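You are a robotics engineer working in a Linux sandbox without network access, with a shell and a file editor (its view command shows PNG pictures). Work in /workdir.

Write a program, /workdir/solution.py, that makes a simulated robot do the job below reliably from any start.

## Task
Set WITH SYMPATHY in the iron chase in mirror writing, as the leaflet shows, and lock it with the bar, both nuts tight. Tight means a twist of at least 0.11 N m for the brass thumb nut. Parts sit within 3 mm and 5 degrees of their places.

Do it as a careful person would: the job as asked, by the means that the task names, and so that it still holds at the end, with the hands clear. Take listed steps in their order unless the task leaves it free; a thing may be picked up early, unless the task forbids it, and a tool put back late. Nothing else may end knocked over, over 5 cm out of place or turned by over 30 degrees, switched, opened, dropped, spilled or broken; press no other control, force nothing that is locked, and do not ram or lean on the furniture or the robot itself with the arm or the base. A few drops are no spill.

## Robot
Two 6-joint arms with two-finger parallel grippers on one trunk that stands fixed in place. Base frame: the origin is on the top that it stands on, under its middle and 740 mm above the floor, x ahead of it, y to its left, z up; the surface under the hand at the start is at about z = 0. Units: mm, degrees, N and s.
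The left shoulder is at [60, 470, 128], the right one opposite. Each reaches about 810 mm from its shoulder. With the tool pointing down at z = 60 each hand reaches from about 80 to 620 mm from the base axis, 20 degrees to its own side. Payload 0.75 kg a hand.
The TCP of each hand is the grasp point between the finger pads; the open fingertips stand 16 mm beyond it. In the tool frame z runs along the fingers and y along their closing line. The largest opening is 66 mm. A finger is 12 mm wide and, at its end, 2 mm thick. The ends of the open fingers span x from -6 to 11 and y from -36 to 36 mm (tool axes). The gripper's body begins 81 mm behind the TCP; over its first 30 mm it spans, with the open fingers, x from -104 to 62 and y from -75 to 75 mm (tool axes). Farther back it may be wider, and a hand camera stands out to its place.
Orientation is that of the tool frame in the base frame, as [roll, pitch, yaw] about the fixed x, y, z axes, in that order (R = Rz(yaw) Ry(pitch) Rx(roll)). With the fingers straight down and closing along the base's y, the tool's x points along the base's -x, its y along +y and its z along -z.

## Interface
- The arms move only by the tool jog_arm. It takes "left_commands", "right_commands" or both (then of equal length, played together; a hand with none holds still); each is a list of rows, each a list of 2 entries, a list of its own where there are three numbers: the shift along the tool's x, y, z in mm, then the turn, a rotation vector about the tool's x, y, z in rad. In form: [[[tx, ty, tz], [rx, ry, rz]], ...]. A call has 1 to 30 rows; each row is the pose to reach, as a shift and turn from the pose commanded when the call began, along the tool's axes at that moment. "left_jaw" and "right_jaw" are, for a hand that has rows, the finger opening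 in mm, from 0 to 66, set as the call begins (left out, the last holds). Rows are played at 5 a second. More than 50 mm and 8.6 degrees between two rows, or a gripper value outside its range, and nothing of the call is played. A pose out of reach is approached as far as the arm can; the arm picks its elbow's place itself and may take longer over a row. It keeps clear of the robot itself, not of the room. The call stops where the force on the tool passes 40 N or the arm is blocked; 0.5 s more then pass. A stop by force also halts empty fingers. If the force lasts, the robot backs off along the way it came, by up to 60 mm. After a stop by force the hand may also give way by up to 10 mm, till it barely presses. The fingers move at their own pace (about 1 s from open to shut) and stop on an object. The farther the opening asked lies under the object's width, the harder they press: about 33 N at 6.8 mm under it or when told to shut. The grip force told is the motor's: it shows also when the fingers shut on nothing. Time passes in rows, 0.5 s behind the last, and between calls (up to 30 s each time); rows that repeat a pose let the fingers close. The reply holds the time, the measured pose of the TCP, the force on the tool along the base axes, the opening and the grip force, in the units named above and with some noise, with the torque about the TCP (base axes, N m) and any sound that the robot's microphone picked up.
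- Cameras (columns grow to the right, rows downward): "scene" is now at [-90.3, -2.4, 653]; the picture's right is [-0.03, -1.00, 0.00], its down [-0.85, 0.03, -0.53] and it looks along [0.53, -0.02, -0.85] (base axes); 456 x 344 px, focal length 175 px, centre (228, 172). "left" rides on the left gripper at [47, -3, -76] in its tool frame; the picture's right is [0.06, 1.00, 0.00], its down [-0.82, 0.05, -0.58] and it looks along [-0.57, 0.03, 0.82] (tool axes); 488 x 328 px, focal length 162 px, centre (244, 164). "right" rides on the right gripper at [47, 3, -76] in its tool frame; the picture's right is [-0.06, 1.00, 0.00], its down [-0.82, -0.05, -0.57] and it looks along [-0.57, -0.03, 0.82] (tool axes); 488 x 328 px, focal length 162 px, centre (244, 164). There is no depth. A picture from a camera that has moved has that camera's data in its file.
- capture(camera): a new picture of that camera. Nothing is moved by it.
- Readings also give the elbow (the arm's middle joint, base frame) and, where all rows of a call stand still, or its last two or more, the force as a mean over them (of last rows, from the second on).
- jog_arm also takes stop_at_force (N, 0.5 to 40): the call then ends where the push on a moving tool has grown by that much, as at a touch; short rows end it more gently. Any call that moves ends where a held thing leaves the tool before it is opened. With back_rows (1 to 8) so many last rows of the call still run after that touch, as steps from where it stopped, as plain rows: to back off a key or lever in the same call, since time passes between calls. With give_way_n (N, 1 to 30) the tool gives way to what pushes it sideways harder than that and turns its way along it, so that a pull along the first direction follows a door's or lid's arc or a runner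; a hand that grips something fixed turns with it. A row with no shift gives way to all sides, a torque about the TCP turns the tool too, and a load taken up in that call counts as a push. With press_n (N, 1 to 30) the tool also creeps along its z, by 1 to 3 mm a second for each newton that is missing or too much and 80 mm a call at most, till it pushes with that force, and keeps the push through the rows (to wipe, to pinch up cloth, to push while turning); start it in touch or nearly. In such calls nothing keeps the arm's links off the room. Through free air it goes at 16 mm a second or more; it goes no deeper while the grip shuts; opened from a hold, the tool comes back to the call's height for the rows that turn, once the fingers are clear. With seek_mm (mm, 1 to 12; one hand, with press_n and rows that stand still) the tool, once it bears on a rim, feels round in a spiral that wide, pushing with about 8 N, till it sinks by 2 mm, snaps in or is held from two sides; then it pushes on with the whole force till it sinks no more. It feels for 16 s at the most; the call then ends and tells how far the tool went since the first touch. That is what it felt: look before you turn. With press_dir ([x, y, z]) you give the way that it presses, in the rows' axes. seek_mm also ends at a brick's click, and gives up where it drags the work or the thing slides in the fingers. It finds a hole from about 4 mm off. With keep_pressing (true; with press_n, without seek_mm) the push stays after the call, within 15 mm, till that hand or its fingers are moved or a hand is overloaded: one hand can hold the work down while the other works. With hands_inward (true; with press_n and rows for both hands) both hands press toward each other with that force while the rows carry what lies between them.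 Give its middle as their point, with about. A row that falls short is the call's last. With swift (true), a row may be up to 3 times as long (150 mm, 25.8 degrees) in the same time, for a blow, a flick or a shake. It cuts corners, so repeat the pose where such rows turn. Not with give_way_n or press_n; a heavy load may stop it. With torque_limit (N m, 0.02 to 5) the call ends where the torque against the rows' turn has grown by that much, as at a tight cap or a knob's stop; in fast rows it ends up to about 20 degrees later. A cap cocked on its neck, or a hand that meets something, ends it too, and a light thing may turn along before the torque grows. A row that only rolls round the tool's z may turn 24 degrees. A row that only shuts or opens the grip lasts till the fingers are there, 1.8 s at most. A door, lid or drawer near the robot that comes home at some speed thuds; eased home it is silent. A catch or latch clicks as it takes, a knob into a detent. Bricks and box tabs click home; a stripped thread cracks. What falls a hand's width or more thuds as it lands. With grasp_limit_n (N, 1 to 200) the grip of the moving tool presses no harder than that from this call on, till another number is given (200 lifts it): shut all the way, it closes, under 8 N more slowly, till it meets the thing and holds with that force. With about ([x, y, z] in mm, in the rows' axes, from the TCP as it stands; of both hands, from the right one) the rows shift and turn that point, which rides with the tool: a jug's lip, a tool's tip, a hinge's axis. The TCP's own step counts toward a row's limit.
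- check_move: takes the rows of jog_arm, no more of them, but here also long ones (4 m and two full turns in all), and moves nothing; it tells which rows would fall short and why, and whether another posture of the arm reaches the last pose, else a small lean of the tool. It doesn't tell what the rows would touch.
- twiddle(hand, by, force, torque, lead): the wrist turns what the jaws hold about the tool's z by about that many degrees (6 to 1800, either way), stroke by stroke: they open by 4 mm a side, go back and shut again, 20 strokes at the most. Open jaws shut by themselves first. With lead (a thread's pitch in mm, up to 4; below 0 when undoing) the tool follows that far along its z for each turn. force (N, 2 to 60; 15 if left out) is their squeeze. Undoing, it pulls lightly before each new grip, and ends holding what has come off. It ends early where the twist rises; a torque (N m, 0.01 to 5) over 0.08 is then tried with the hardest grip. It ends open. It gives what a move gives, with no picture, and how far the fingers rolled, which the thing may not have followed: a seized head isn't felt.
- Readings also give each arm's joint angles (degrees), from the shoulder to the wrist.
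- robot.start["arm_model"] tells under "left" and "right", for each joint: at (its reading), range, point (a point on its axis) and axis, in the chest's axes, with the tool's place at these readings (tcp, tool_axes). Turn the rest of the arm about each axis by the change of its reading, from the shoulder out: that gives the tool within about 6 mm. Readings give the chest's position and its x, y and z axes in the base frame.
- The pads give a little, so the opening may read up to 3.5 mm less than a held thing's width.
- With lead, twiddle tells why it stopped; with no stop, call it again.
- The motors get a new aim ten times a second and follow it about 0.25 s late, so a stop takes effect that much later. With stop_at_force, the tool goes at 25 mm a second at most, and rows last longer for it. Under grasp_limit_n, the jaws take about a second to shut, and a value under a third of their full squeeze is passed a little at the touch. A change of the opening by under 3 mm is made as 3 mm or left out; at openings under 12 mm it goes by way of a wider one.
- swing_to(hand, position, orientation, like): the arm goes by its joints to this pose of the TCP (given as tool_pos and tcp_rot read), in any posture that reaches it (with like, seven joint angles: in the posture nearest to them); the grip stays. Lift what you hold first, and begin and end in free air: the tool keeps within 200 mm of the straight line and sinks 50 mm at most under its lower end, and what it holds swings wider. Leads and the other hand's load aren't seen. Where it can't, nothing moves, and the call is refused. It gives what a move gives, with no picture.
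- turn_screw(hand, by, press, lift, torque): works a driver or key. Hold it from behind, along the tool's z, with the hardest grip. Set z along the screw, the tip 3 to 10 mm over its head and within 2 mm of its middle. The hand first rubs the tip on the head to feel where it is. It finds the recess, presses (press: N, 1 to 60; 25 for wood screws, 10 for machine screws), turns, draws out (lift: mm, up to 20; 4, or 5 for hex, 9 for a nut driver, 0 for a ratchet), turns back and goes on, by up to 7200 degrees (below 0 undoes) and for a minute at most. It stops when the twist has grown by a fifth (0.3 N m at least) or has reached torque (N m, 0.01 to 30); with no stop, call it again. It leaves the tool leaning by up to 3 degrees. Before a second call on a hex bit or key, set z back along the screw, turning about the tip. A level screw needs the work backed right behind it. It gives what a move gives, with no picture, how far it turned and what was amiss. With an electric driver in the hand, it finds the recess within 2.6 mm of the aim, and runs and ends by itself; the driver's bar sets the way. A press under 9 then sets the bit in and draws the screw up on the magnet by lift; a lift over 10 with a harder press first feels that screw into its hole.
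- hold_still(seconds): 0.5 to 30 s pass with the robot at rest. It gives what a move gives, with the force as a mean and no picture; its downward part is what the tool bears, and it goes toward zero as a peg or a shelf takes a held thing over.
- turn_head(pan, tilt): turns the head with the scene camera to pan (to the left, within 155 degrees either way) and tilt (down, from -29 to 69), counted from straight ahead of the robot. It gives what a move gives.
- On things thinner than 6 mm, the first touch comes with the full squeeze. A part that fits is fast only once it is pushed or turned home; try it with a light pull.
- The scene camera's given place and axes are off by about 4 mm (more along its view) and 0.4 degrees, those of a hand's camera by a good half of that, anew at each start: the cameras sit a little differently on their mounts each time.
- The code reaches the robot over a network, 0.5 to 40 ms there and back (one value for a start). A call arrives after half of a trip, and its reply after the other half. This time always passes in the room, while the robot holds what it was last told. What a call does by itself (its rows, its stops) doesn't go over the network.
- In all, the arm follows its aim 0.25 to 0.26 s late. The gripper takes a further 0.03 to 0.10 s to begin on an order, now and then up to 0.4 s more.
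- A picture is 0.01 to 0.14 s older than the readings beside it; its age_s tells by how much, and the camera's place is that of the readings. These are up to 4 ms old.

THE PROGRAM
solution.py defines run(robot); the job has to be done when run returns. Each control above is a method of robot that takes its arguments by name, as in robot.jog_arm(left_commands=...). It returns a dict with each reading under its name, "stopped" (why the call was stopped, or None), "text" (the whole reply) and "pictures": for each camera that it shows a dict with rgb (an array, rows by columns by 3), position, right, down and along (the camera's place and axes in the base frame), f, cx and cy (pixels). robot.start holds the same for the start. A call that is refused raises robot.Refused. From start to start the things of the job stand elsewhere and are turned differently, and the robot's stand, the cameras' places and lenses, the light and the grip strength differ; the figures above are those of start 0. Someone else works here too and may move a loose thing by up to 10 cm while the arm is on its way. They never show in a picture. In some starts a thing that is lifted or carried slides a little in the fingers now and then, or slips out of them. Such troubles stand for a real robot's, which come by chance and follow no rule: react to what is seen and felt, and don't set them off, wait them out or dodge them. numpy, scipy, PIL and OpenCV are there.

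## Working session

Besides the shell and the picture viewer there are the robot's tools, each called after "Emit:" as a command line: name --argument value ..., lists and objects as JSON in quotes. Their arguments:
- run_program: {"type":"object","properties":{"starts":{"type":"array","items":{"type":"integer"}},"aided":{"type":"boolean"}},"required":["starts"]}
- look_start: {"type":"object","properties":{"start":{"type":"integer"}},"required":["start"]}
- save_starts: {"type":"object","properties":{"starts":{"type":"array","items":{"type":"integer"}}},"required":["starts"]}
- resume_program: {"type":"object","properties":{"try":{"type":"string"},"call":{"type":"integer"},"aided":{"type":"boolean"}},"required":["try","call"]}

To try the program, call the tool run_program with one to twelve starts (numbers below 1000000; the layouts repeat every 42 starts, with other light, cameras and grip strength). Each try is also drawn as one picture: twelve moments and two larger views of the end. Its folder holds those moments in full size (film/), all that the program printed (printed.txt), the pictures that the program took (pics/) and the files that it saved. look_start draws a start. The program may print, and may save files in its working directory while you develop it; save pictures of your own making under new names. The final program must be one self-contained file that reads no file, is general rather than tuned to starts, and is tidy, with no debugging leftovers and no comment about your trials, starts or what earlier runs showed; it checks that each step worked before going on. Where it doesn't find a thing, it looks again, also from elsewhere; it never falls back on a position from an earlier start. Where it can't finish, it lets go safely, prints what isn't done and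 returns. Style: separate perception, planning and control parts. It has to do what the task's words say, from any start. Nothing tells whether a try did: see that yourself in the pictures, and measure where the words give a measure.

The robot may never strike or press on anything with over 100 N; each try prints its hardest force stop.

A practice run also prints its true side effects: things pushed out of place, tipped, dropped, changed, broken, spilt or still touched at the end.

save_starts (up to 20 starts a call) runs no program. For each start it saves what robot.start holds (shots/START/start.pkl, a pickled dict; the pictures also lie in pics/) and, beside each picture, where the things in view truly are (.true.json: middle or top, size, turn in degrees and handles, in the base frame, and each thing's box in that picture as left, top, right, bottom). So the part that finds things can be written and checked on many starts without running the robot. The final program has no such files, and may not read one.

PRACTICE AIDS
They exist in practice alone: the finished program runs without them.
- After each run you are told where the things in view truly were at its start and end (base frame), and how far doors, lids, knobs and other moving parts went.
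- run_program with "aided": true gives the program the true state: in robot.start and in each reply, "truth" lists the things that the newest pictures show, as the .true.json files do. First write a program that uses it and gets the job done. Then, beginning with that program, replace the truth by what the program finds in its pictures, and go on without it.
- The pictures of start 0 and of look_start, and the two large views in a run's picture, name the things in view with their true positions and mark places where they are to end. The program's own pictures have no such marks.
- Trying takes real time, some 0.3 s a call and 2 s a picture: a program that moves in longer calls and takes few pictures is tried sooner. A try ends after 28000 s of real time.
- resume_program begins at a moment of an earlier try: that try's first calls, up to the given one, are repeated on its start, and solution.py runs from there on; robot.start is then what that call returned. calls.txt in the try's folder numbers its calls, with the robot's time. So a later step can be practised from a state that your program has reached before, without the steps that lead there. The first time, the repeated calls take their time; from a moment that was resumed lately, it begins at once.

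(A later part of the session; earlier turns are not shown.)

Emit:
run_program --starts '[7,25,49,91,133,5]' --aided true

```text
start 7: the program ran to its end; ended at 560 s after 871 calls; force stops 0; side effects: none; picture: runs/026_start7/film.png
truly, at the start (base frame, mm): iron chase middle [297.0, 135.0, 26.0], turned -90.0 degrees; butterfly block middle [157.0, -108.0, 12.0], turned -42.0 degrees; letter w block middle [188.0, 438.0, 19.0], turned -130.0 degrees; letter i block middle [471.0, 132.0, 23.0], turned 26.0 degrees; letter t block middle [432.0, 299.0, 23.0], turned -29.0 degrees; letter h block middle [172.0, 7.0, 11.0], turned 25.0 degrees; butterfly block middle [303.0, 555.0, 12.0], turned -10.0 degrees; letter s block middle [273.0, 268.0, 23.0], turned 158.0 degrees; letter y block middle [441.0, -96.0, 23.0], turned -23.0 degrees; letter m block middle [206.0, 331.0, 23.0], turned 6.0 degrees; letter p block middle [210.0, -294.0, 10.0], turned 104.0 degrees; letter a block middle [202.0, 522.0, 23.0], turned 149.0 degrees; letter t block middle [427.0, -198.0, 23.0], turned -37.0 degrees; letter h block middle [170.0, 212.0, 15.0], turned 87.0 degrees; letter y block middle [274.0, -195.0, 23.0], turned -62.0 degrees; spacing strip middle [443.0, 384.0, 18.0], turned 175.0 degrees
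truly, at the end (base frame, mm): iron chase middle [297.0, 136.0, 26.0], turned -91.0 degrees; butterfly block middle [157.0, -108.0, 12.0], turned -42.0 degrees; letter w block middle [187.0, 438.0, 18.0], turned -131.0 degrees; letter i block middle [471.0, 132.0, 23.0], turned 26.0 degrees; letter t block middle [432.0, 299.0, 23.0], turned -29.0 degrees; letter h block middle [172.0, 7.0, 11.0], turned 25.0 degrees; butterfly block middle [303.0, 555.0, 12.0], turned -10.0 degrees; letter s block middle [273.0, 268.0, 23.0], turned 158.0 degrees; letter y block middle [441.0, -96.0, 23.0], turned -23.0 degrees; letter m block middle [206.0, 331.0, 23.0], turned 6.0 degrees; letter p block middle [210.0, -294.0, 10.0], turned 104.0 degrees; letter a block middle [202.0, 522.0, 23.0], turned 149.0 degrees; letter t block middle [427.0, -198.0, 23.0], turned -37.0 degrees; letter h block middle [170.0, 212.0, 15.0], turned 87.0 degrees; letter y block middle [274.0, -195.0, 23.0], turned -62.0 degrees; spacing strip middle [443.0, 384.0, 18.0], turned 175.0 degrees

start 25: the program ran to its end; ended at 963 s after 1180 calls; force stops 0; side effects: none; picture: runs/026_start25/film.png
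truly, at the start (base frame, mm): iron chase middle [288.0, 34.0, 26.0], turned 90.0 degrees; butterfly block middle [178.0, -181.0, 12.0], turned 84.0 degrees; letter w block middle [146.0, 333.0, 12.0], turned 123.0 degrees; letter i block middle [416.0, -162.0, 23.0], turned 176.0 degrees; letter t block middle [426.0, 234.0, 23.0], turned 14.0 degrees; letter h block middle [232.0, -354.0, 23.0], turned 57.0 degrees; butterfly block middle [302.0, 353.0, 23.0], turned -2.0 degrees; letter s block middle [249.0, 173.0, 23.0], turned 104.0 degrees; letter y block middle [454.0, -212.0, 23.0], turned -12.0 degrees; letter m block middle [246.0, 290.0, 23.0], turned 7.0 degrees; letter p block middle [162.0, -36.0, 12.0], turned 150.0 degrees; letter a block middle [242.0, 425.0, 23.0], turned -103.0 degrees; letter t block middle [346.0, -250.0, 23.0], turned 85.0 degrees; letter h block middle [205.0, 231.0, 23.0], turned -52.0 degrees; letter y block middle [172.0, -254.0, 12.0], turned 6.0 degrees; spacing strip middle [397.0, 375.0, 18.0], turned -88.0 degrees
truly, at the end (base frame, mm): iron chase middle [289.0, 33.0, 26.0], turned 90.0 degrees; butterfly block middle [178.0, -181.0, 12.0], turned 84.0 degrees; letter w block middle [146.0, 333.0, 12.0], turned 123.0 degrees; letter i block middle [416.0, -162.0, 23.0], turned 176.0 degrees; letter t block middle [426.0, 234.0, 23.0], turned 14.0 degrees; letter h block middle [232.0, -354.0, 23.0], turned 57.0 degrees; butterfly block middle [302.0, 353.0, 23.0], turned -2.0 degrees; letter s block middle [249.0, 173.0, 23.0], turned 104.0 degrees; letter y block middle [454.0, -212.0, 23.0], turned -12.0 degrees; letter m block middle [246.0, 290.0, 23.0], turned 7.0 degrees; letter p block middle [162.0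, -36.0, 12.0], turned 150.0 degrees; letter a block middle [242.0, 425.0, 23.0], turned -104.0 degrees; letter t block middle [346.0, -250.0, 23.0], turned 85.0 degrees; letter h block middle [205.0, 231.0, 23.0], turned -52.0 degrees; letter y block middle [172.0, -254.0, 12.0], turned 6.0 degrees; spacing strip middle [397.0, 375.0, 18.0], turned -88.0 degrees
Not done: the nut could not be set

start 49: the program ran to its end; ended at 448 s after 893 calls; force stops 0; side effects: none; picture: runs/026_start49/film.png
truly, at the start (base frame, mm): iron chase middle [298.0, 135.0, 26.0], turned -90.0 degrees; butterfly block middle [157.0, -108.0, 12.0], turned -42.0 degrees; letter w block middle [189.0, 438.0, 19.0], turned -130.0 degrees; letter i block middle [471.0, 132.0, 23.0], turned 26.0 degrees; letter t block middle [432.0, 299.0, 23.0], turned -29.0 degrees; letter h block middle [172.0, 7.0, 11.0], turned 25.0 degrees; butterfly block middle [303.0, 555.0, 12.0], turned -10.0 degrees; letter s block middle [273.0, 268.0, 23.0], turned 158.0 degrees; letter y block middle [441.0, -96.0, 23.0], turned -23.0 degrees; letter m block middle [206.0, 331.0, 23.0], turned 6.0 degrees; letter p block middle [210.0, -294.0, 10.0], turned 104.0 degrees; letter a block middle [202.0, 522.0, 23.0], turned 149.0 degrees; letter t block middle [427.0, -198.0, 23.0], turned -37.0 degrees; letter h block middle [170.0, 212.0, 15.0], turned 87.0 degrees; letter y block middle [274.0, -195.0, 23.0], turned -62.0 degrees; spacing strip middle [443.0, 384.0, 18.0], turned 175.0 degrees
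truly, at the end (base frame, mm): iron chase middle [297.0, 135.0, 26.0], turned -90.0 degrees; butterfly block middle [157.0, -108.0, 12.0], turned -42.0 degrees; letter w block middle [188.0, 438.0, 18.0], turned -131.0 degrees; letter i block middle [471.0, 132.0, 23.0], turned 26.0 degrees; letter t block middle [432.0, 299.0, 23.0], turned -29.0 degrees; letter h block middle [172.0, 7.0, 11.0], turned 25.0 degrees; butterfly block middle [303.0, 555.0, 12.0], turned -10.0 degrees; letter s block middle [273.0, 268.0, 23.0], turned 158.0 degrees; letter y block middle [441.0, -96.0, 23.0], turned -23.0 degrees; letter m block middle [206.0, 331.0, 23.0], turned 6.0 degrees; letter p block middle [210.0, -294.0, 10.0], turned 104.0 degrees; letter a block middle [202.0, 522.0, 23.0], turned 149.0 degrees; letter t block middle [427.0, -198.0, 23.0], turned -37.0 degrees; letter h block middle [170.0, 212.0, 15.0], turned 87.0 degrees; letter y block middle [274.0, -195.0, 23.0], turned -62.0 degrees; spacing strip middle [443.0, 384.0, 18.0], turned 175.0 degrees

start 91: the program ran to its end; ended at 762 s after 1645 calls; force stops 0; side effects: none; picture: runs/026_start91/film.png
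truly, at the start (base frame, mm): iron chase middle [297.0, 135.0, 26.0], turned -90.0 degrees; butterfly block middle [157.0, -108.0, 12.0], turned -42.0 degrees; letter w block middle [188.0, 438.0, 19.0], turned -130.0 degrees; letter i block middle [471.0, 132.0, 23.0], turned 26.0 degrees; letter t block middle [432.0, 299.0, 23.0], turned -29.0 degrees; letter h block middle [172.0, 7.0, 11.0], turned 25.0 degrees; butterfly block middle [303.0, 555.0, 12.0], turned -10.0 degrees; letter s block middle [273.0, 268.0, 23.0], turned 158.0 degrees; letter y block middle [441.0, -96.0, 23.0], turned -23.0 degrees; letter m block middle [206.0, 331.0, 23.0], turned 6.0 degrees; letter p block middle [210.0, -294.0, 10.0], turned 104.0 degrees; letter a block middle [202.0, 522.0, 23.0], turned 149.0 degrees; letter t block middle [427.0, -198.0, 23.0], turned -37.0 degrees; letter h block middle [170.0, 212.0, 15.0], turned 87.0 degrees; letter y block middle [274.0, -195.0, 23.0], turned -62.0 degrees; spacing strip middle [443.0, 384.0, 18.0], turned 175.0 degrees
truly, at the end (base frame, mm): iron chase middle [297.0, 135.0, 26.0], turned -90.0 degrees; butterfly block middle [157.0, -108.0, 12.0], turned -42.0 degrees; letter w block middle [188.0, 438.0, 19.0], turned -131.0 degrees; letter i block middle [475.0, 134.0, 23.0], turned 41.0 degrees; letter t block middle [432.0, 299.0, 23.0], turned -29.0 degrees; letter h block middle [272.0, -65.0, 23.0], turned -29.0 degrees; butterfly block middle [303.0, 555.0, 12.0], turned -10.0 degrees; letter s block middle [273.0, 268.0, 23.0], turned 158.0 degrees; letter y block middle [441.0, -96.0, 23.0], turned -23.0 degrees; letter m block middle [206.0, 331.0, 23.0], turned 6.0 degrees; letter p block middle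 [210.0, -294.0, 10.0], turned 104.0 degrees; letter a block middle [202.0, 522.0, 23.0], turned 149.0 degrees; letter t block middle [427.0, -198.0, 23.0], turned -37.0 degrees; letter h block middle [317.0, 336.0, 22.0], turned -26.0 degrees; letter y block middle [274.0, -195.0, 23.0], turned -62.0 degrees; spacing strip middle [443.0, 384.0, 18.0], turned 175.0 degrees
Not done: the nut could not be set

start 133: the program ran to its end; ended at 428 s after 744 calls; force stops 0; side effects: none; picture: runs/026_start133/film.png
truly, at the start (base frame, mm): iron chase middle [297.0, 135.0, 26.0], turned -90.0 degrees; butterfly block middle [157.0, -108.0, 12.0], turned -42.0 degrees; letter w block middle [188.0, 438.0, 19.0], turned -130.0 degrees; letter i block middle [471.0, 132.0, 23.0], turned 26.0 degrees; letter t block middle [432.0, 299.0, 23.0], turned -29.0 degrees; letter h block middle [172.0, 7.0, 11.0], turned 25.0 degrees; butterfly block middle [303.0, 555.0, 12.0], turned -10.0 degrees; letter s block middle [273.0, 268.0, 23.0], turned 158.0 degrees; letter y block middle [441.0, -96.0, 23.0], turned -23.0 degrees; letter m block middle [206.0, 331.0, 23.0], turned 6.0 degrees; letter p block middle [210.0, -294.0, 10.0], turned 104.0 degrees; letter a block middle [202.0, 522.0, 23.0], turned 149.0 degrees; letter t block middle [427.0, -198.0, 23.0], turned -37.0 degrees; letter h block middle [170.0, 212.0, 15.0], turned 87.0 degrees; letter y block middle [274.0, -195.0, 23.0], turned -62.0 degrees; spacing strip middle [443.0, 384.0, 18.0], turned 175.0 degrees
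truly, at the end (base frame, mm): iron chase middle [297.0, 135.0, 26.0], turned -90.0 degrees; butterfly block middle [157.0, -108.0, 12.0], turned -42.0 degrees; letter w block middle [187.0, 438.0, 18.0], turned -131.0 degrees; letter i block middle [471.0, 132.0, 23.0], turned 26.0 degrees; letter t block middle [432.0, 299.0, 23.0], turned -29.0 degrees; letter h block middle [172.0, 7.0, 11.0], turned 25.0 degrees; butterfly block middle [303.0, 555.0, 12.0], turned -10.0 degrees; letter s block middle [273.0, 268.0, 23.0], turned 158.0 degrees; letter y block middle [441.0, -96.0, 23.0], turned -23.0 degrees; letter m block middle [206.0, 331.0, 23.0], turned 6.0 degrees; letter p block middle [210.0, -294.0, 10.0], turned 104.0 degrees; letter a block middle [202.0, 522.0, 23.0], turned 149.0 degrees; letter t block middle [427.0, -198.0, 23.0], turned -37.0 degrees; letter h block middle [170.0, 212.0, 15.0], turned 87.0 degrees; letter y block middle [274.0, -195.0, 23.0], turned -62.0 degrees; spacing strip middle [443.0, 384.0, 18.0], turned 175.0 degrees

start 5: the program ran to its end; ended at 478 s after 430 calls; force stops 0; side effects: none; picture: runs/026_start5/film.png
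truly, at the start (base frame, mm): iron chase middle [298.0, 35.0, 26.0], turned -90.0 degrees; butterfly block middle [184.0, 94.0, 18.0], turned -42.0 degrees; letter w block middle [245.0, 324.0, 23.0], turned -91.0 degrees; letter i block middle [324.0, -173.0, 23.0], turned -8.0 degrees; letter t block middle [286.0, 233.0, 23.0], turned 60.0 degrees; letter h block middle [219.0, -357.0, 23.0], turned 133.0 degrees; butterfly block middle [166.0, 374.0, 12.0], turned 100.0 degrees; letter s block middle [230.0, 213.0, 23.0], turned 127.0 degrees; letter y block middle [337.0, -353.0, 23.0], turned 32.0 degrees; letter m block middle [348.0, 262.0, 23.0], turned -11.0 degrees; letter p block middle [187.0, -171.0, 18.0], turned 126.0 degrees; letter a block middle [279.0, 417.0, 23.0], turned 142.0 degrees; letter t block middle [430.0, -221.0, 23.0], turned 35.0 degrees; letter h block middle [235.0, 275.0, 23.0], turned -38.0 degrees; letter y block middle [177.0, -296.0, 12.0], turned -147.0 degrees; spacing strip middle [373.0, 389.0, 18.0], turned 101.0 degrees
truly, at the end (base frame, mm): iron chase middle [297.0, 34.0, 26.0], turned -90.0 degrees; butterfly block middle [183.0, 94.0, 18.0], turned -42.0 degrees; letter w block middle [245.0, 324.0, 23.0], turned -91.0 degrees; letter i block middle [324.0, -173.0, 23.0], turned -8.0 degrees; letter t block middle [286.0, 233.0, 23.0], turned 60.0 degrees; letter h block middle [219.0, -357.0, 23.0], turned 133.0 degrees; butterfly block middle [166.0, 374.0, 12.0], turned 100.0 degrees; letter s block middle [230.0, 213.0, 23.0], turned 127.0 degrees; letter y block middle [337.0, -353.0, 23.0], turned 32.0 degrees; letter m block middle [348.0, 262.0, 23.0], turned -11.0 degrees; letter p block middle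 [186.0, -171.0, 17.0], turned 127.0 degrees; letter a block middle [279.0, 417.0, 23.0], turned 142.0 degrees; letter t block middle [430.0, -221.0, 23.0], turned 35.0 degrees; letter h block middle [235.0, 275.0, 23.0], turned -38.0 degrees; letter y block middle [177.0, -296.0, 12.0], turned -147.0 degrees; spacing strip middle [373.0, 389.0, 18.0], turned 101.0 degrees
```

```bash
cd /workdir; cat > dev/lg.sh <<'E'
#!/bin/bash
# lg.sh run start [extra-exclude] : filtered log
F='seed|  view |^    [A-Za-z]+\(|settle|^bench|chase True|held m'
[ -n "$3" ] && F="$F|$3"
grep -v -E "$F" /workdir/runs/$(printf %03d $1)_start$2/dev.txt | cut -c1-${W:-170}
E
chmod +x dev/lg.sh; dev/lg.sh 26 7 'pick|^    at|shut' | sed -n '/^move 16/,$p' | head -75; for s in 25 49 91 133 5; do echo == $s; grep -E "^(HOME|TROUBLE|search)|    nut [01]|range" runs/026_start$s/dev.txt | cut -c1-130 | head -14; done
```

```text
move 16 bar(71.9,0.1,18.5) y0 t0 m0.88 g235 v7F left cost 0.1 open 36 tilt 0 direct
trouble the fingers did not get round a part
TROUBLE the fingers did not get round a part
move 16 bar(71.9,0.3,18.5) y0 t0 m0.88 g235 v8F left cost 0.1 open 36 tilt 0 direct
search bar [71.92  0.3  18.5 ]
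trouble the bar was not where it had been seen
TROUBLE the bar was not where it had been seen
move 16 bar(86.2,49.5,18.5) y-1 t0 m0.78 g154 v5F left cost 0.1 open 36 tilt 0 direct
    over t 163.0 [-0.2 -0.1  0.4 -0.1  0.1  0.1] F [1.2, -1.4, -2.6] o 21.4 20.9
    peck t 164.8 [-0.7  0.6 -4.3 -0.3  0.1 -0.1] F [0.5, -0.5, 1.5] o 21.4 22.3
    holes [ -1.18 -55.59  -4.01  -0.91  54.41  -4.44]
    bring[ 0  2 18] t 166.4 [-0.6 -1.1  0.3 -0.4  0.  -0.1] F [-1.1, 1.4, -1.3] o 21.4 22.1
    bring[ 0  2 14] t 167.4 [-0.4 -0.5  0.8 -0.4  0.  -0.2] F [0.0, 0.6, 2.9] o 21.8 21.9
    bring[-0.5 -2.  14. ] t 168.4 [ 0.2  1.7  1.1  0.1  0.2 -0. ] F [-1.3, 3.7, 1.8] o 21.4 21.7
    bring[-0.5 -1.5  7. ] t 169.8 [-0.1  1.   7.3 -0.4 -0.2 -0.1] F [-0.6, 0.3, 7.6] o 21.4 21.8
trouble the bar met something on its way
    down t 178.2 [ 0.1 -0.5 -0.  -0.2 -0.1 -0. ] F [-0.8, 0.6, 0.1] o 21.4 22.0
    rest bar(85.5,47.6,18.5) y-1 t0 m0.94 g40 v1F [-0.67 -1.92 -0.    0.    0.    0.01]
TROUBLE the bar met something on its way
move 16 bar(85.5,47.6,18.5) y-1 t0 m0.94 g40 v1F left cost 0.1 open 36 tilt 0 direct
    over t 213.2 [-0.4  0.3  1.1 -0.   0.2 -0. ] F [0.0, 0.5, -1.8] o 21.4 22.2
    peck t 215.1 [ 0.8  0.4 -4.6 -0.  -0.1  0.3] F [0.2, -0.9, -0.1] o 21.4 21.6
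    holes [ -0.19  54.61  -5.14   0.34 -55.39  -4.7 ]
    bring[ 0  2 18] t 216.7 [-0.1 -1.2  1.3 -0.4 -0.   0. ] F [-1.0, 1.9, 0.1] o 21.4 22.2
    bring[ 0  2 14] t 217.8 [-0.2 -0.7  1.6 -0.5 -0.1  0.1] F [-1.2, 0.6, 0.9] o 21.8 22.3
    bring[-0.5 -2.  14. ] t 218.8 [ 0.9  1.7  0.4 -0.   0.1 -0. ] F [-1.7, 3.5, -2.3] o 21.4 22.2
    bring[-0.5 -1.5  7. ] t 220.2 [ 0.8  1.2 -0.5  0.2 -0.1  0.1] F [2.2, -3.1, -1.8] o 21.4 21.9
    rest bar(-90.5,-0.5,24.8) y-180 t0 m0.85 g31 v1F [-0.48 -0.7   0.   -0.   -0.    0.1 ]
HOME 16 bar [-0.48 -0.72  0.   -0.   -0.    0.1 ] t 224.4 cpu 25
move 17 nut(19.1,170.1,21.5) y-4 t0 m0.92 g105 v6F left cost 0.1 open 40 tilt 0 direct
    over t 241.4 [-0.1 -0.1  0.2  0.1  0.1  0.2] F [0.3, -0.6, -1.3] o 25.0 21.9
    peck t 243.1 [-0.1  0.1 -3.5 -0.1  0.1  0.1] F [0.2, -0.2, 6.9] o 25.0 21.7
    holes [ -0.09 -54.72  -3.92]
    range -165.0 165.0 [-62.87  30.61  84.78  -3.93  63.33 -99.46]
      turn 264 tw -0.01 0.04 t 247.0 [ 0.9 -0.5 -0.3 -0.1 -0.   0.5] F [3.9, -7.0, -3.3] o 25.0 21.9
    back t 253.6 [ 0.  -0.2 -0.2 -0.  -0.2  0.2] F [2.5, -4.9, 0.0] o 35.2 0.0
      turn 594 tw 0.00 0.04 t 260.1 [ 0.3 -0.3 -1.3 -0.1  0.   0.6] F [2.1, -8.1, 1.1] o 25.0 22.3
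    back t 266.7 [ 0.2  0.5 -0.3 -0.2 -0.1  0.1] F [2.0, -4.9, -0.6] o 35.2 0.0
      turn 924 tw -0.02 0.03 t 273.5 [-0.1  0.9 -1.7  0.1  0.2  0.5] F [1.3, -4.3, 0.5] o 25.0 22.1
    back t 280.1 [ 0.4  0.7  1.1 -0.1 -0.1 -0.1] F [3.0, -3.5, -0.6] o 34.9 0.1
      turn 1253 tw 0.02 0.04 t 286.7 [-0.   0.3  0.   0.   0.   0.6] F [1.8, -3.7, 0.1] o 25.0 22.0
    back t 293.3 [ 0.4  1.   0.4 -0.  -0.2  0.1] F [2.1, -3.8, -0.9] o 34.9 0.0
      turn 1582 tw 0.04 0.04 t 299.9 [-1.2  1.7 -1.2  0.2  0.1  0.7] F [1.0, -3.9, -4.6] o 25.0 22.0
    back t 306.5 [-0.9  0.6 -0.2 -0.2  0.  -0.1] F [1.8, -3.8, -0.9] o 34.9 0.1
      turn 1911 tw 0.01 0.03 t 313.3 [-0.9  1.3 -1.6  0.2 -0.1  0.4] F [1.6, -5.3, 0.7] o 24.6 22.1
    back t 319.9 [-0.3  0.8  0.6 -0.  -0.1  0.1] F [2.8, -4.0, -0.8] o 34.6 0.1
      turn 2052 tw -0.00 0.03 t 324.2 [-1.1  1.3 -0.2  0.3  0.1  0.3] F [-4.3, 5.5, 0.8] o 24.6 21.7
      turn 2061 tw -0.01 0.01 t 325.1 [-1.1  1.4  0.2  0.3  0.1  0.3] F [-3.4, 6.3, 1.6] o 24.6 21.7
      turn 2071 tw -0.00 0.02 t 326.1 [-1.   1.4  0.3  0.3  0.1  0.4] F [-4.2, 6.2, 2.6] o 24.6 22.0
      turn 2080 tw 0.01 0.03 t 327.0 [-0.9  1.4  0.3  0.3  0.1  0.5] F [-3.1, 5.1, 6.1] o 24.6 21.9
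      turn 2090 tw 0.03 0.0 t 327.9 [-0.7  1.5  0.   0.2  0.1  0.7] F [-3.0, 5.1, 6.0] o 24.6 22.1
      turn 2099 tw -0.02 -0.01 t 328.8 [-0.7  1.5  0.   0.3  0.1  0.3] F [-2.9, 5.3, 5.3] o 24.6 22.5
      turn 2109 tw 0.00 0.03 t 329.8 [-0.6  1.4  0.1  0.3  0.2  0.5] F [-1.6, 3.0, 4.9] o 24.6 22.0
      turn 2118 tw -0.02 0.02 t 330.7 [-0.5  1.4  0.1  0.1  0.1  0.4] F [2.1, -4.1, 1.2] o 24.6 22.2
      turn 2128 tw -0.03 0.04 t 331.7 [-0.6  1.1  0.   0.2  0.1  0.2] F [-2.4, 5.4, 4.4] o 24.6 21.8
      turn 2137 tw 0.05 0.03 t 332.6 [-0.5  0.9  0.   0.3  0.1  0.7] F [0.6, 2.0, -0.1] o 24.6 21.9
      turn 2141 tw 0.03 0.02 t 333.6 [-0.5  1.   0.   0.2  0.   0.6] F [1.7, -3.0, 2.9] o 24.6 22.3
      turn 2150 tw 0.00 0.01 t 334.5 [-0.4  1.1 -0.2  0.1  0.1  0.5] F [0.5, -2.0, 1.5] o 24.6 22.2
      turn 2160 tw 0.01 0.03 t 335.4 [-0.4  1.  -0.3  0.2  0.1  0.5] F [-1.8, 3.8, 1.2] o 24.6 22.2
      turn 2169 tw 0.01 0.05 t 336.3 [-0.4  0.8  0.   0.3  0.2  0.5] F [0.7, -0.4, 1.1] o 24.6 21.8
      turn 2178 tw 0.07 0.08 t 337.2 [-0.6  1.2 -0.1 -0.  -0.1  0.9] F [3.3, -5.7, -5.2] o 24.6 22.4
      turn 2181 tw 0.06 0.1 t 338.2 [-0.6  1.1 -0.2 -0.1  0.2  1. ] F [-2.6, 3.6, 1.0] o 24.6 22.2
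      turn 2184 tw 0.13 0.16 t 339.1 [-0.6  1.1 -0.2  0.2  0.2  1.4] F [-2.7, 4.2, 0.8] o 24.6 21.6
      turn 2186 tw 0.14 0.19 t 340.0 [-0.5  1.  -0.1  0.2  0.2  1.5] F [-2.2, 2.7, 0.6] o 24.6 21.7
      turn 2189 tw 0.15 0.23 t 341.0 [-0.5  1.  -0.1  0.2  0.2  1.6] F [-1.5, 3.1, 0.2] o 24.6 22.7
      turn 2191 tw 0.16 0.24 t 341.9 [-0.4  0.9 -0.1  0.2  0.2  1.7] F [0.5, -2.4, 0.7] o 24.6 21.6
      turn 2193 tw 0.21 0.25 t 342.9 [-0.2  0.8 -0.1  0.2  0.2  2. ] F [0.5, -2.7, 0.3] o 24.6 22.0
      turn 2195 tw 0.20 0.3 t 343.8 [-0.1  0.6 -0.1  0.   0.1  2. ] F [1.6, -4.6, -0.1] o 24.6 22.0
      turn 2197 tw 0.20 0.29 t 344.7 [-0.   0.6 -0.2  0.   0.2  2. ] F [-0.5, -0.1, 0.2] o 24.6 21.7
      turn 2199 tw 0.21 0.31 t 345.6 [ 0.2  0.5 -0.1  0.   0.1  2. ] F [0.0, -1.0, 0.1] o 24.6 22.3
    nut 0.8055786624291233 [-0.06 -0.09  0.35  0.   -0.    0.  ]
HOME 17 nut [-0. -0.  0. -0.  0. -0.] t 350.1 cpu 27
move 18 nut(76.9,-125.9,21.5) y-1 t0 m0.89 g127 v7F left cost 3.2 open 40 tilt 0 direct
trouble the fingers did not get round a part
TROUBLE the fingers did not get round a part
== 25
HOME 16 bar [ 0.4  -0.84  0.    0.    0.    0.06] t 127.9 cpu 14
    range -165.0 165.0 [ -54.37   38.42   72.19    1.61   69.21 -113.29]
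    nut 0.6945384949826734 [ 0.03 -0.08 -1.44  0.    0.   -0.  ]
HOME 17 nut [ 0.  0.  0. -0.  0.  0.] t 288.8 cpu 16
    range -165.0 165.0 [  59.96   48.6    54.27   -2.23   74.39 -119.87]
TROUBLE the grip on the nut failed
== 49
HOME 16 bar [ 0.33 -0.58  0.    0.    0.   -0.11] t 177.1 cpu 24
    range -165.0 165.0 [-62.56  30.65  84.58  -4.32  63.37 -98.89]
    nut 0.7216256454258935 [-0.08 -0.13  1.23  0.   -0.    0.  ]
HOME 17 nut [0. 0. 0. 0. 0. 0.] t 307.0 cpu 25
    range -165.0 165.0 [-54.65  14.34 107.35  -4.03  56.14 -60.8 ]
    nut 0.8879457798875147 [ 0.01  0.07 -0.05 -0.    0.    0.  ]
HOME 18 nut [ 0. -0.  0. -0.  0.  0.] t 444.7 cpu 27
== 91
HOME 16 bar [-1.02 -1.51 -0.    0.   -0.    0.09] t 153.6 cpu 21
    range -165.0 165.0 [-62.93  30.76  84.6   -3.49  63.42 -99.52]
    nut 0.7298090026803208 [-0.05  0.05 -0.04 -0.    0.    0.  ]
HOME 17 nut [-0.  0.  0. -0.  0. -0.] t 287.9 cpu 23
search nut [ 12.06 -63.66 108.25]
TROUBLE the left arm was stopped: stopped in row 9 (left hand): the held thing left the tool; the commanded pose is now the measur
== 133
HOME 16 bar [ 0.04 -0.85  0.   -0.    0.    0.04] t 134.6 cpu 21
    range -165.0 165.0 [-62.83  30.29  84.98  -4.01  63.05 -99.36]
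    nut 0.6534885904145593 [-0.08 -0.12  1.9   0.   -0.   -0.  ]
HOME 17 nut [ 0. -0.  0. -0. -0. -0.] t 271.4 cpu 22
TROUBLE the fingers did not get round a part
    range -165.0 165.0 [-54.31  14.98 108.14  -4.09  54.67 -60.25]
    nut 0.5946619985430993 [-0.1   0.    2.78 -0.   -0.    0.  ]
HOME 18 nut [ 0.  0.  0.  0. -0.  0.] t 424.2 cpu 24
== 5
HOME 16 bar [-1.08  0.86  0.   -0.   -0.    0.04] t 118.0 cpu 13
    range -165.0 165.0 [ -68.9    49.05   53.75    0.24   76.64 -131.07]
    nut 0.8091593190121632 [-0.07 -0.01  0.25  0.   -0.   -0.  ]
HOME 17 nut [ 0.  0.  0.  0. -0. -0.] t 254.6 cpu 15
    range -165.0 165.0 [-63.41  30.67  85.4   -0.37  63.51 -95.35]
    nut 0.8343408357415449 [ 0.02 -0.15 -0.61  0.   -0.    0.  ]
HOME 18 nut [ 0. -0.  0. -0.  0.  0.] t 474.9 cpu 20
```

```bash
cd /workdir; dev/lg.sh 26 25 'pick|^    at' | sed -n '/^HOME 17/,$p' | head -42; echo; grep -B14 -m1 "^trouble the fingers" runs/026_start7/dev.txt | cut -c1-150; grep -B12 -m1 "^trouble the fingers" runs/026_start133/dev.txt | cut -c1-150; dev/lg.sh 26 91 | sed -n '/^HOME 17/,$p' | head -12; grep -A12 "^search nut" runs/026_start91/dev.txt | grep seed | head
```

```text
HOME 17 nut [ 0.  0.  0. -0.  0.  0.] t 288.8 cpu 16
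move 18 nut(127.7,-131.9,21.5) y-6 t0 m0.91 g137 v7F right cost 1.4 open 40 tilt 10 [ -23.  -175.    21.5]
    shut t 304.3 [-0.5 -0.4  0.6 -0.4  0.1 -0. ] F [1.3, 1.9, 0.4] o 24.9 33.5
    down t 313.5 [ 0.2  0.5 -0.2  0.   0.   0. ] F [0.4, 0.9, 1.0] o 24.9 33.0
    rest nut(-22.6,-174.7,21.5) y153 t0 m0.89 g21 v1F [ 0.43  0.31 -0.   -0.   -0.    3.42]
move 18 nut(-22.6,-174.7,21.5) y153 t0 m0.89 g21 v1F right cost 0.2 open 40 tilt 0 direct
    shut t 325.1 [ 0.6 -0.   0.8 -0.1 -0.2  0.1] F [0.5, 0.6, 0.1] o 24.9 33.4
    over t 342.8 [-0.9 -0.6  1.3 -0.3  0.1  0. ] F [-0.7, -3.0, -0.5] o 24.9 33.1
    peck t 344.6 [-0.4  0.1 -1.3  0.2 -0.2  0.1] F [-1.0, 0.6, 7.5] o 24.9 33.3
    holes [-0.41 55.87 -1.26]
    over t 356.1 [-0.9 -0.4 -1.1 -0.1  0.1  0. ] F [0.1, -1.2, -1.3] o 24.9 33.4
    peck t 357.9 [-0.4  0.  -1.5  0.2 -0.1  0. ] F [-2.4, -4.0, 6.9] o 24.9 33.0
    holes [-0.72 56.15 -1.47]
    over t 369.4 [-0.5 -1.1  1.4 -0.4  0.2 -0. ] F [-0.5, -1.6, -1.6] o 24.9 33.5
    peck t 371.2 [ 0.2 -1.1 -1.7 -0.1 -0.2 -0.1] F [-1.2, -2.8, 5.5] o 24.9 33.3
    holes [-1.27 57.4  -1.56]
    over t 382.7 [-0.3 -0.7 -1.5 -0.2 -0.1  0. ] F [-0.8, -2.3, -3.2] o 24.9 33.4
    peck t 384.5 [ 0.7  0.8 -1.5  0.3 -0.3  0. ] F [-1.1, 0.7, 2.2] o 24.9 33.4
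    holes [-1.61 55.55 -1.14]
    over t 387.3 [ 0.3 -0.3  1.  -0.1  0.1  0.1] F [-0.7, -1.5, -1.8] o 24.9 33.1
    peck t 389.1 [ 1.2  0.3 -1.7  0.1 -0.1 -0.3] F [-0.9, -0.6, 5.7] o 24.9 33.1
    holes [-2.75 55.85 -1.66]
    over t 400.6 [ 0.3  0.5 -0.7  0.1 -0.  -0.1] F [1.7, 2.2, -1.0] o 24.9 33.1
    peck t 402.3 [ 0.7  0.2 -2.   0.2 -0.2 -0.1] F [-1.0, -1.1, 7.6] o 24.9 32.6
    holes [-1.21 55.29 -1.69]
    over t 412.0 [-0.  -0.1 -1.5 -0.  -0.1 -0.1] F [-0.1, -0.5, -0.7] o 24.9 33.1
    peck t 413.7 [ 0.1  0.  -1.8  0.3 -0.2 -0. ] F [-0.8, -0.5, 9.6] o 24.9 32.7
    holes [-1.07 57.25 -1.72]
    range -165.0 165.0 [  59.96   48.6    54.27   -2.23   74.39 -119.87]
      turn 285 tw 0.02 0.01 t 418.0 [ 1.9 -0.5  3.8  0.4 -0.3  0.1] F [2.5, 3.7, -2.1] o 24.9 32.6
    back t 424.6 [-0.4  0.9  0.6  0.4  0.1  0.1] F [2.2, 4.4, -1.0] o 35.0 0.1
    shut t 426.6 [-0.7  1.1  0.7  0.4  0.1  0.1] F [1.5, 1.8, -0.6] o 24.1 33.2
      turn 614 tw -0.04 0.01 t 431.2 [-0.2  0.7  0.2  0.  -0.2  0.1] F [2.9, 4.5, -0.1] o 24.1 33.3
    back t 437.8 [-0.7  0.6  1.8  0.3 -0.2 -0.1] F [2.7, 6.6, -0.1] o 35.3 0.0
    shut t 440.1 [-0.9 -0.   2.5  0.1 -0.  -0.1] F [-1.9, -2.4, -1.9] o 0.0 24.6
trouble the grip on the nut failed
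TROUBLE the grip on the nut failed
study strip(-40.7,-405.2,11.0) y162 t4 m0.48 g31 v8?
   -> strip(-41.4,-404.5,12.4) y162 t4 m0.44 g20 v8?

    Y(100.7,-231.0,22.5) y-22 t0 m0.83 g202 v7F 
    M(-133.8,196.0,22.5) y6 t0 m0.81 g329 v7F 
    T(91.9,164.1,22.5) y-29 t0 m0.86 g202 v7F 
    A(-137.9,387.5,22.5) y149 t0 m0.86 g226 v7F 
    butterfly(-37.0,420.3,11.5) y-10 t0 m0.91 g215 v6F 
    I(130.8,-2.8,22.5) y-153 t0 m0.78 g116 v7F 
    W(-151.5,303.3,18.7) y-130 t23 m0.78 g213 v7 
    butterfly(-183.1,-242.9,11.5) y-42 t0 m0.84 g248 v7F 
    H(-170.0,76.7,14.9) y-94 t90 m0.73 g138 v7F? 
    H(-168.1,-128.0,10.9) y-44 t90 m0.77 g186 v8F? 
    P(-129.6,-429.1,9.8) y-86 t90 m0.76 g163 v8F
move 16 bar(71.9,0.1,18.5) y0 t0 m0.88 g235 v7F left cost 0.1 open 36 tilt 0 direct
    pick 0.19136146178251418 bar(71.9,0.3,18.5) y0 t0 m0.94 g40 v0?
    at t 117.5 [ 1.  -0.5  8.2 -0.3 -0.4  0.2] F [-1.6, 2.3, 16.4] o 35.2 0.1
trouble the fingers did not get round a part
      turn 2190 tw 0.09 0.21 t 263.3 [ 0.7 -0.1  0.3 -0.3  0.1  1.1] F [2.3, -2.7, 0.3] o 24.5 32.8
      turn 2192 tw 0.16 0.25 t 264.2 [ 0.5 -0.2  0.2 -0.2  0.1  1.6] F [0.0, 0.7, 0.1] o 24.5 33.3
      turn 2194 tw 0.23 0.26 t 265.1 [ 0.6 -0.3  0.3 -0.1  0.   1.9] F [0.9, -0.7, -0.7] o 24.5 33.3
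      turn 2197 tw 0.15 0.28 t 266.1 [ 0.6 -0.3  0.3 -0.2  0.1  1.5] F [1.5, -4.1, 0.9] o 24.5 33.2
      turn 2198 tw 0.31 0.32 t 267.0 [ 0.5 -0.2  0.3 -0.  -0.1  2.3] F [1.4, -2.4, 0.0] o 24.5 33.3
    chase True 1 43 56 56 m0.87 [-41.84   0.66] -0.14
    nut 0.6534885904145593 [-0.08 -0.12  1.9   0.   -0.   -0.  ]
HOME 17 nut [ 0. -0.  0. -0. -0. -0.] t 271.4 cpu 22
move 18 nut(76.8,-126.0,21.5) y4 t0 m0.89 g141 v7F left cost 3.1 open 40 tilt 0 direct
    pick 0.6435072589617641 nut(76.7,-125.7,21.5) y3 t0 m0.81 g22 v0?
      settle t 276.2 [ 0.1 -0.6 -1.2  0.1  0.  -0.2] F [-1.1, 0.2, -1.1] o 40.3 0.0
    at t 278.0 [-0.8  0.5 -6.6  0.3  0.3 -0.1] F [5.5, -6.6, 2.0] o 40.3 0.1
trouble the fingers did not get round a part
HOME 17 nut [-0.  0.  0. -0.  0. -0.] t 287.9 cpu 23
move 18 nut(77.1,-126.1,21.5) y-1 t0 m0.88 g117 v7F left cost 3.0 open 40 tilt 0 direct
    pick 0.6544417100005404 nut(76.6,-125.7,21.5) y-1 t0 m0.81 g22 v0?
    at t 292.9 [-0.8  0.5 -2.2  0.1 -0.  -0.1] F [1.5, -1.7, 2.5] o 40.5 0.0
    shut t 296.9 [-0.8  0.3 -1.3  0.3  0.2  0.1] F [-3.0, 3.4, -0.5] o 24.9 32.7
trouble the left arm was stopped: stopped in row 9 (left hand): the held thing left the tool; the commanded pose is now the measured one
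search nut [ 12.06 -63.66 108.25]
study nut(123.3,-27.5,21.5) y2 t0 m0.36 g-8 v5F?
   -> nut(125.3,-27.5,21.5) y2 t0 m0.30 g-41 v8F?
study nut(125.1,-27.1,20.0) y-1 t3 m0.50 g16 v6?
   -> nut(125.0,-26.8,20.1) y-1 t0 m0.40 g1 v8?
TROUBLE the left arm was stopped: stopped in row 9 (left hand): the held thing left the tool; the commanded pose is now the measured one
```

View /workdir/runs/026_start91/film.png

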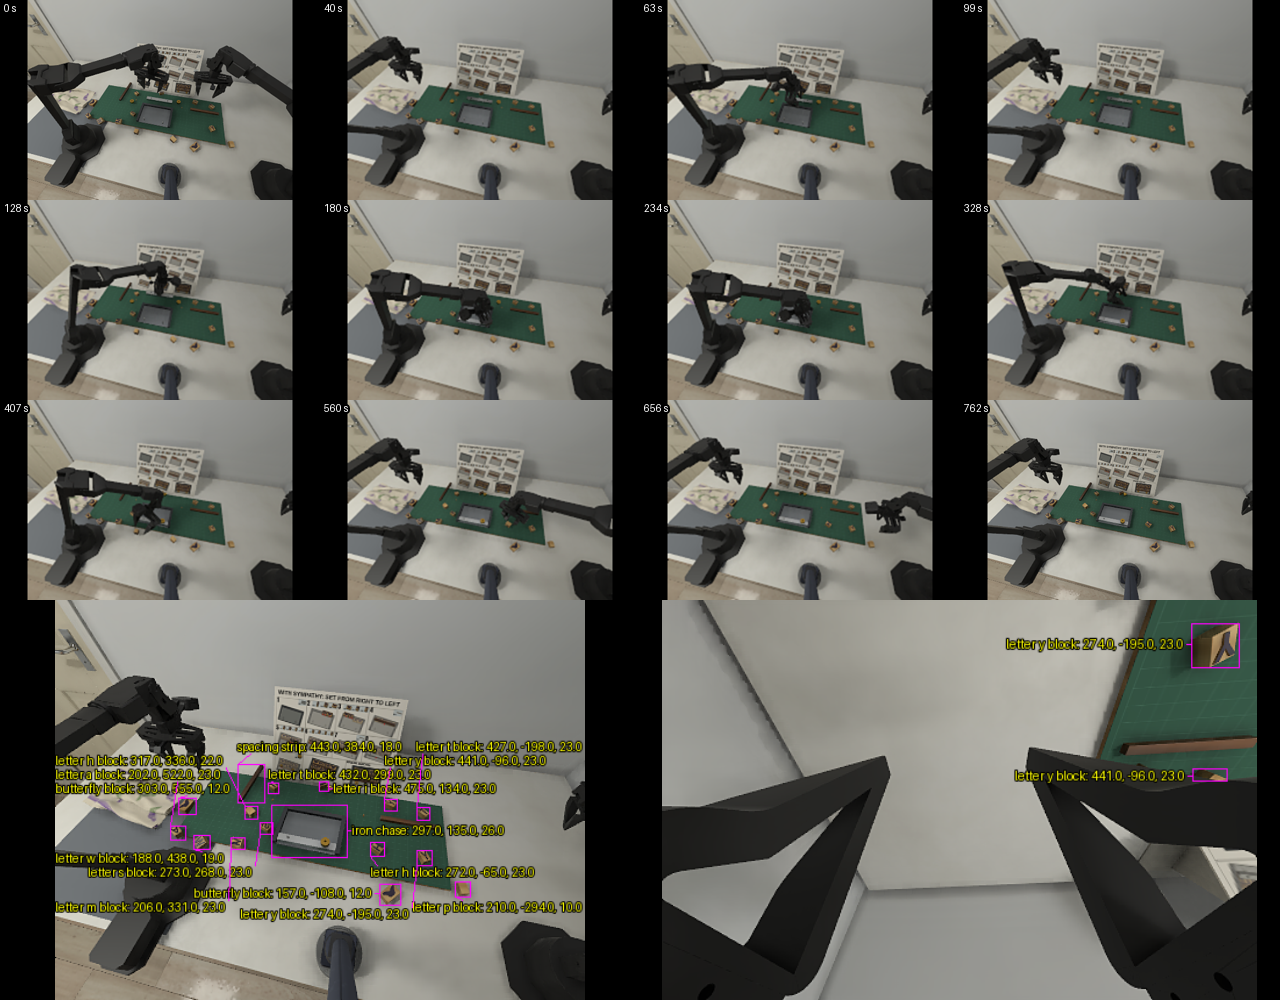

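```bash
cd /workdir; ls; wc -l src/*
```

```text
dev
pics
runs
shots
solution.py
src
start0
tmp
    95 src/10_geometry.py
   213 src/20_shapes.py
   306 src/30_camera.py
   373 src/40_parts.py
    54 src/50_chain.py
   321 src/60_plan.py
   182 src/70_arm.py
   550 src/80_job.py
  2094 total
```

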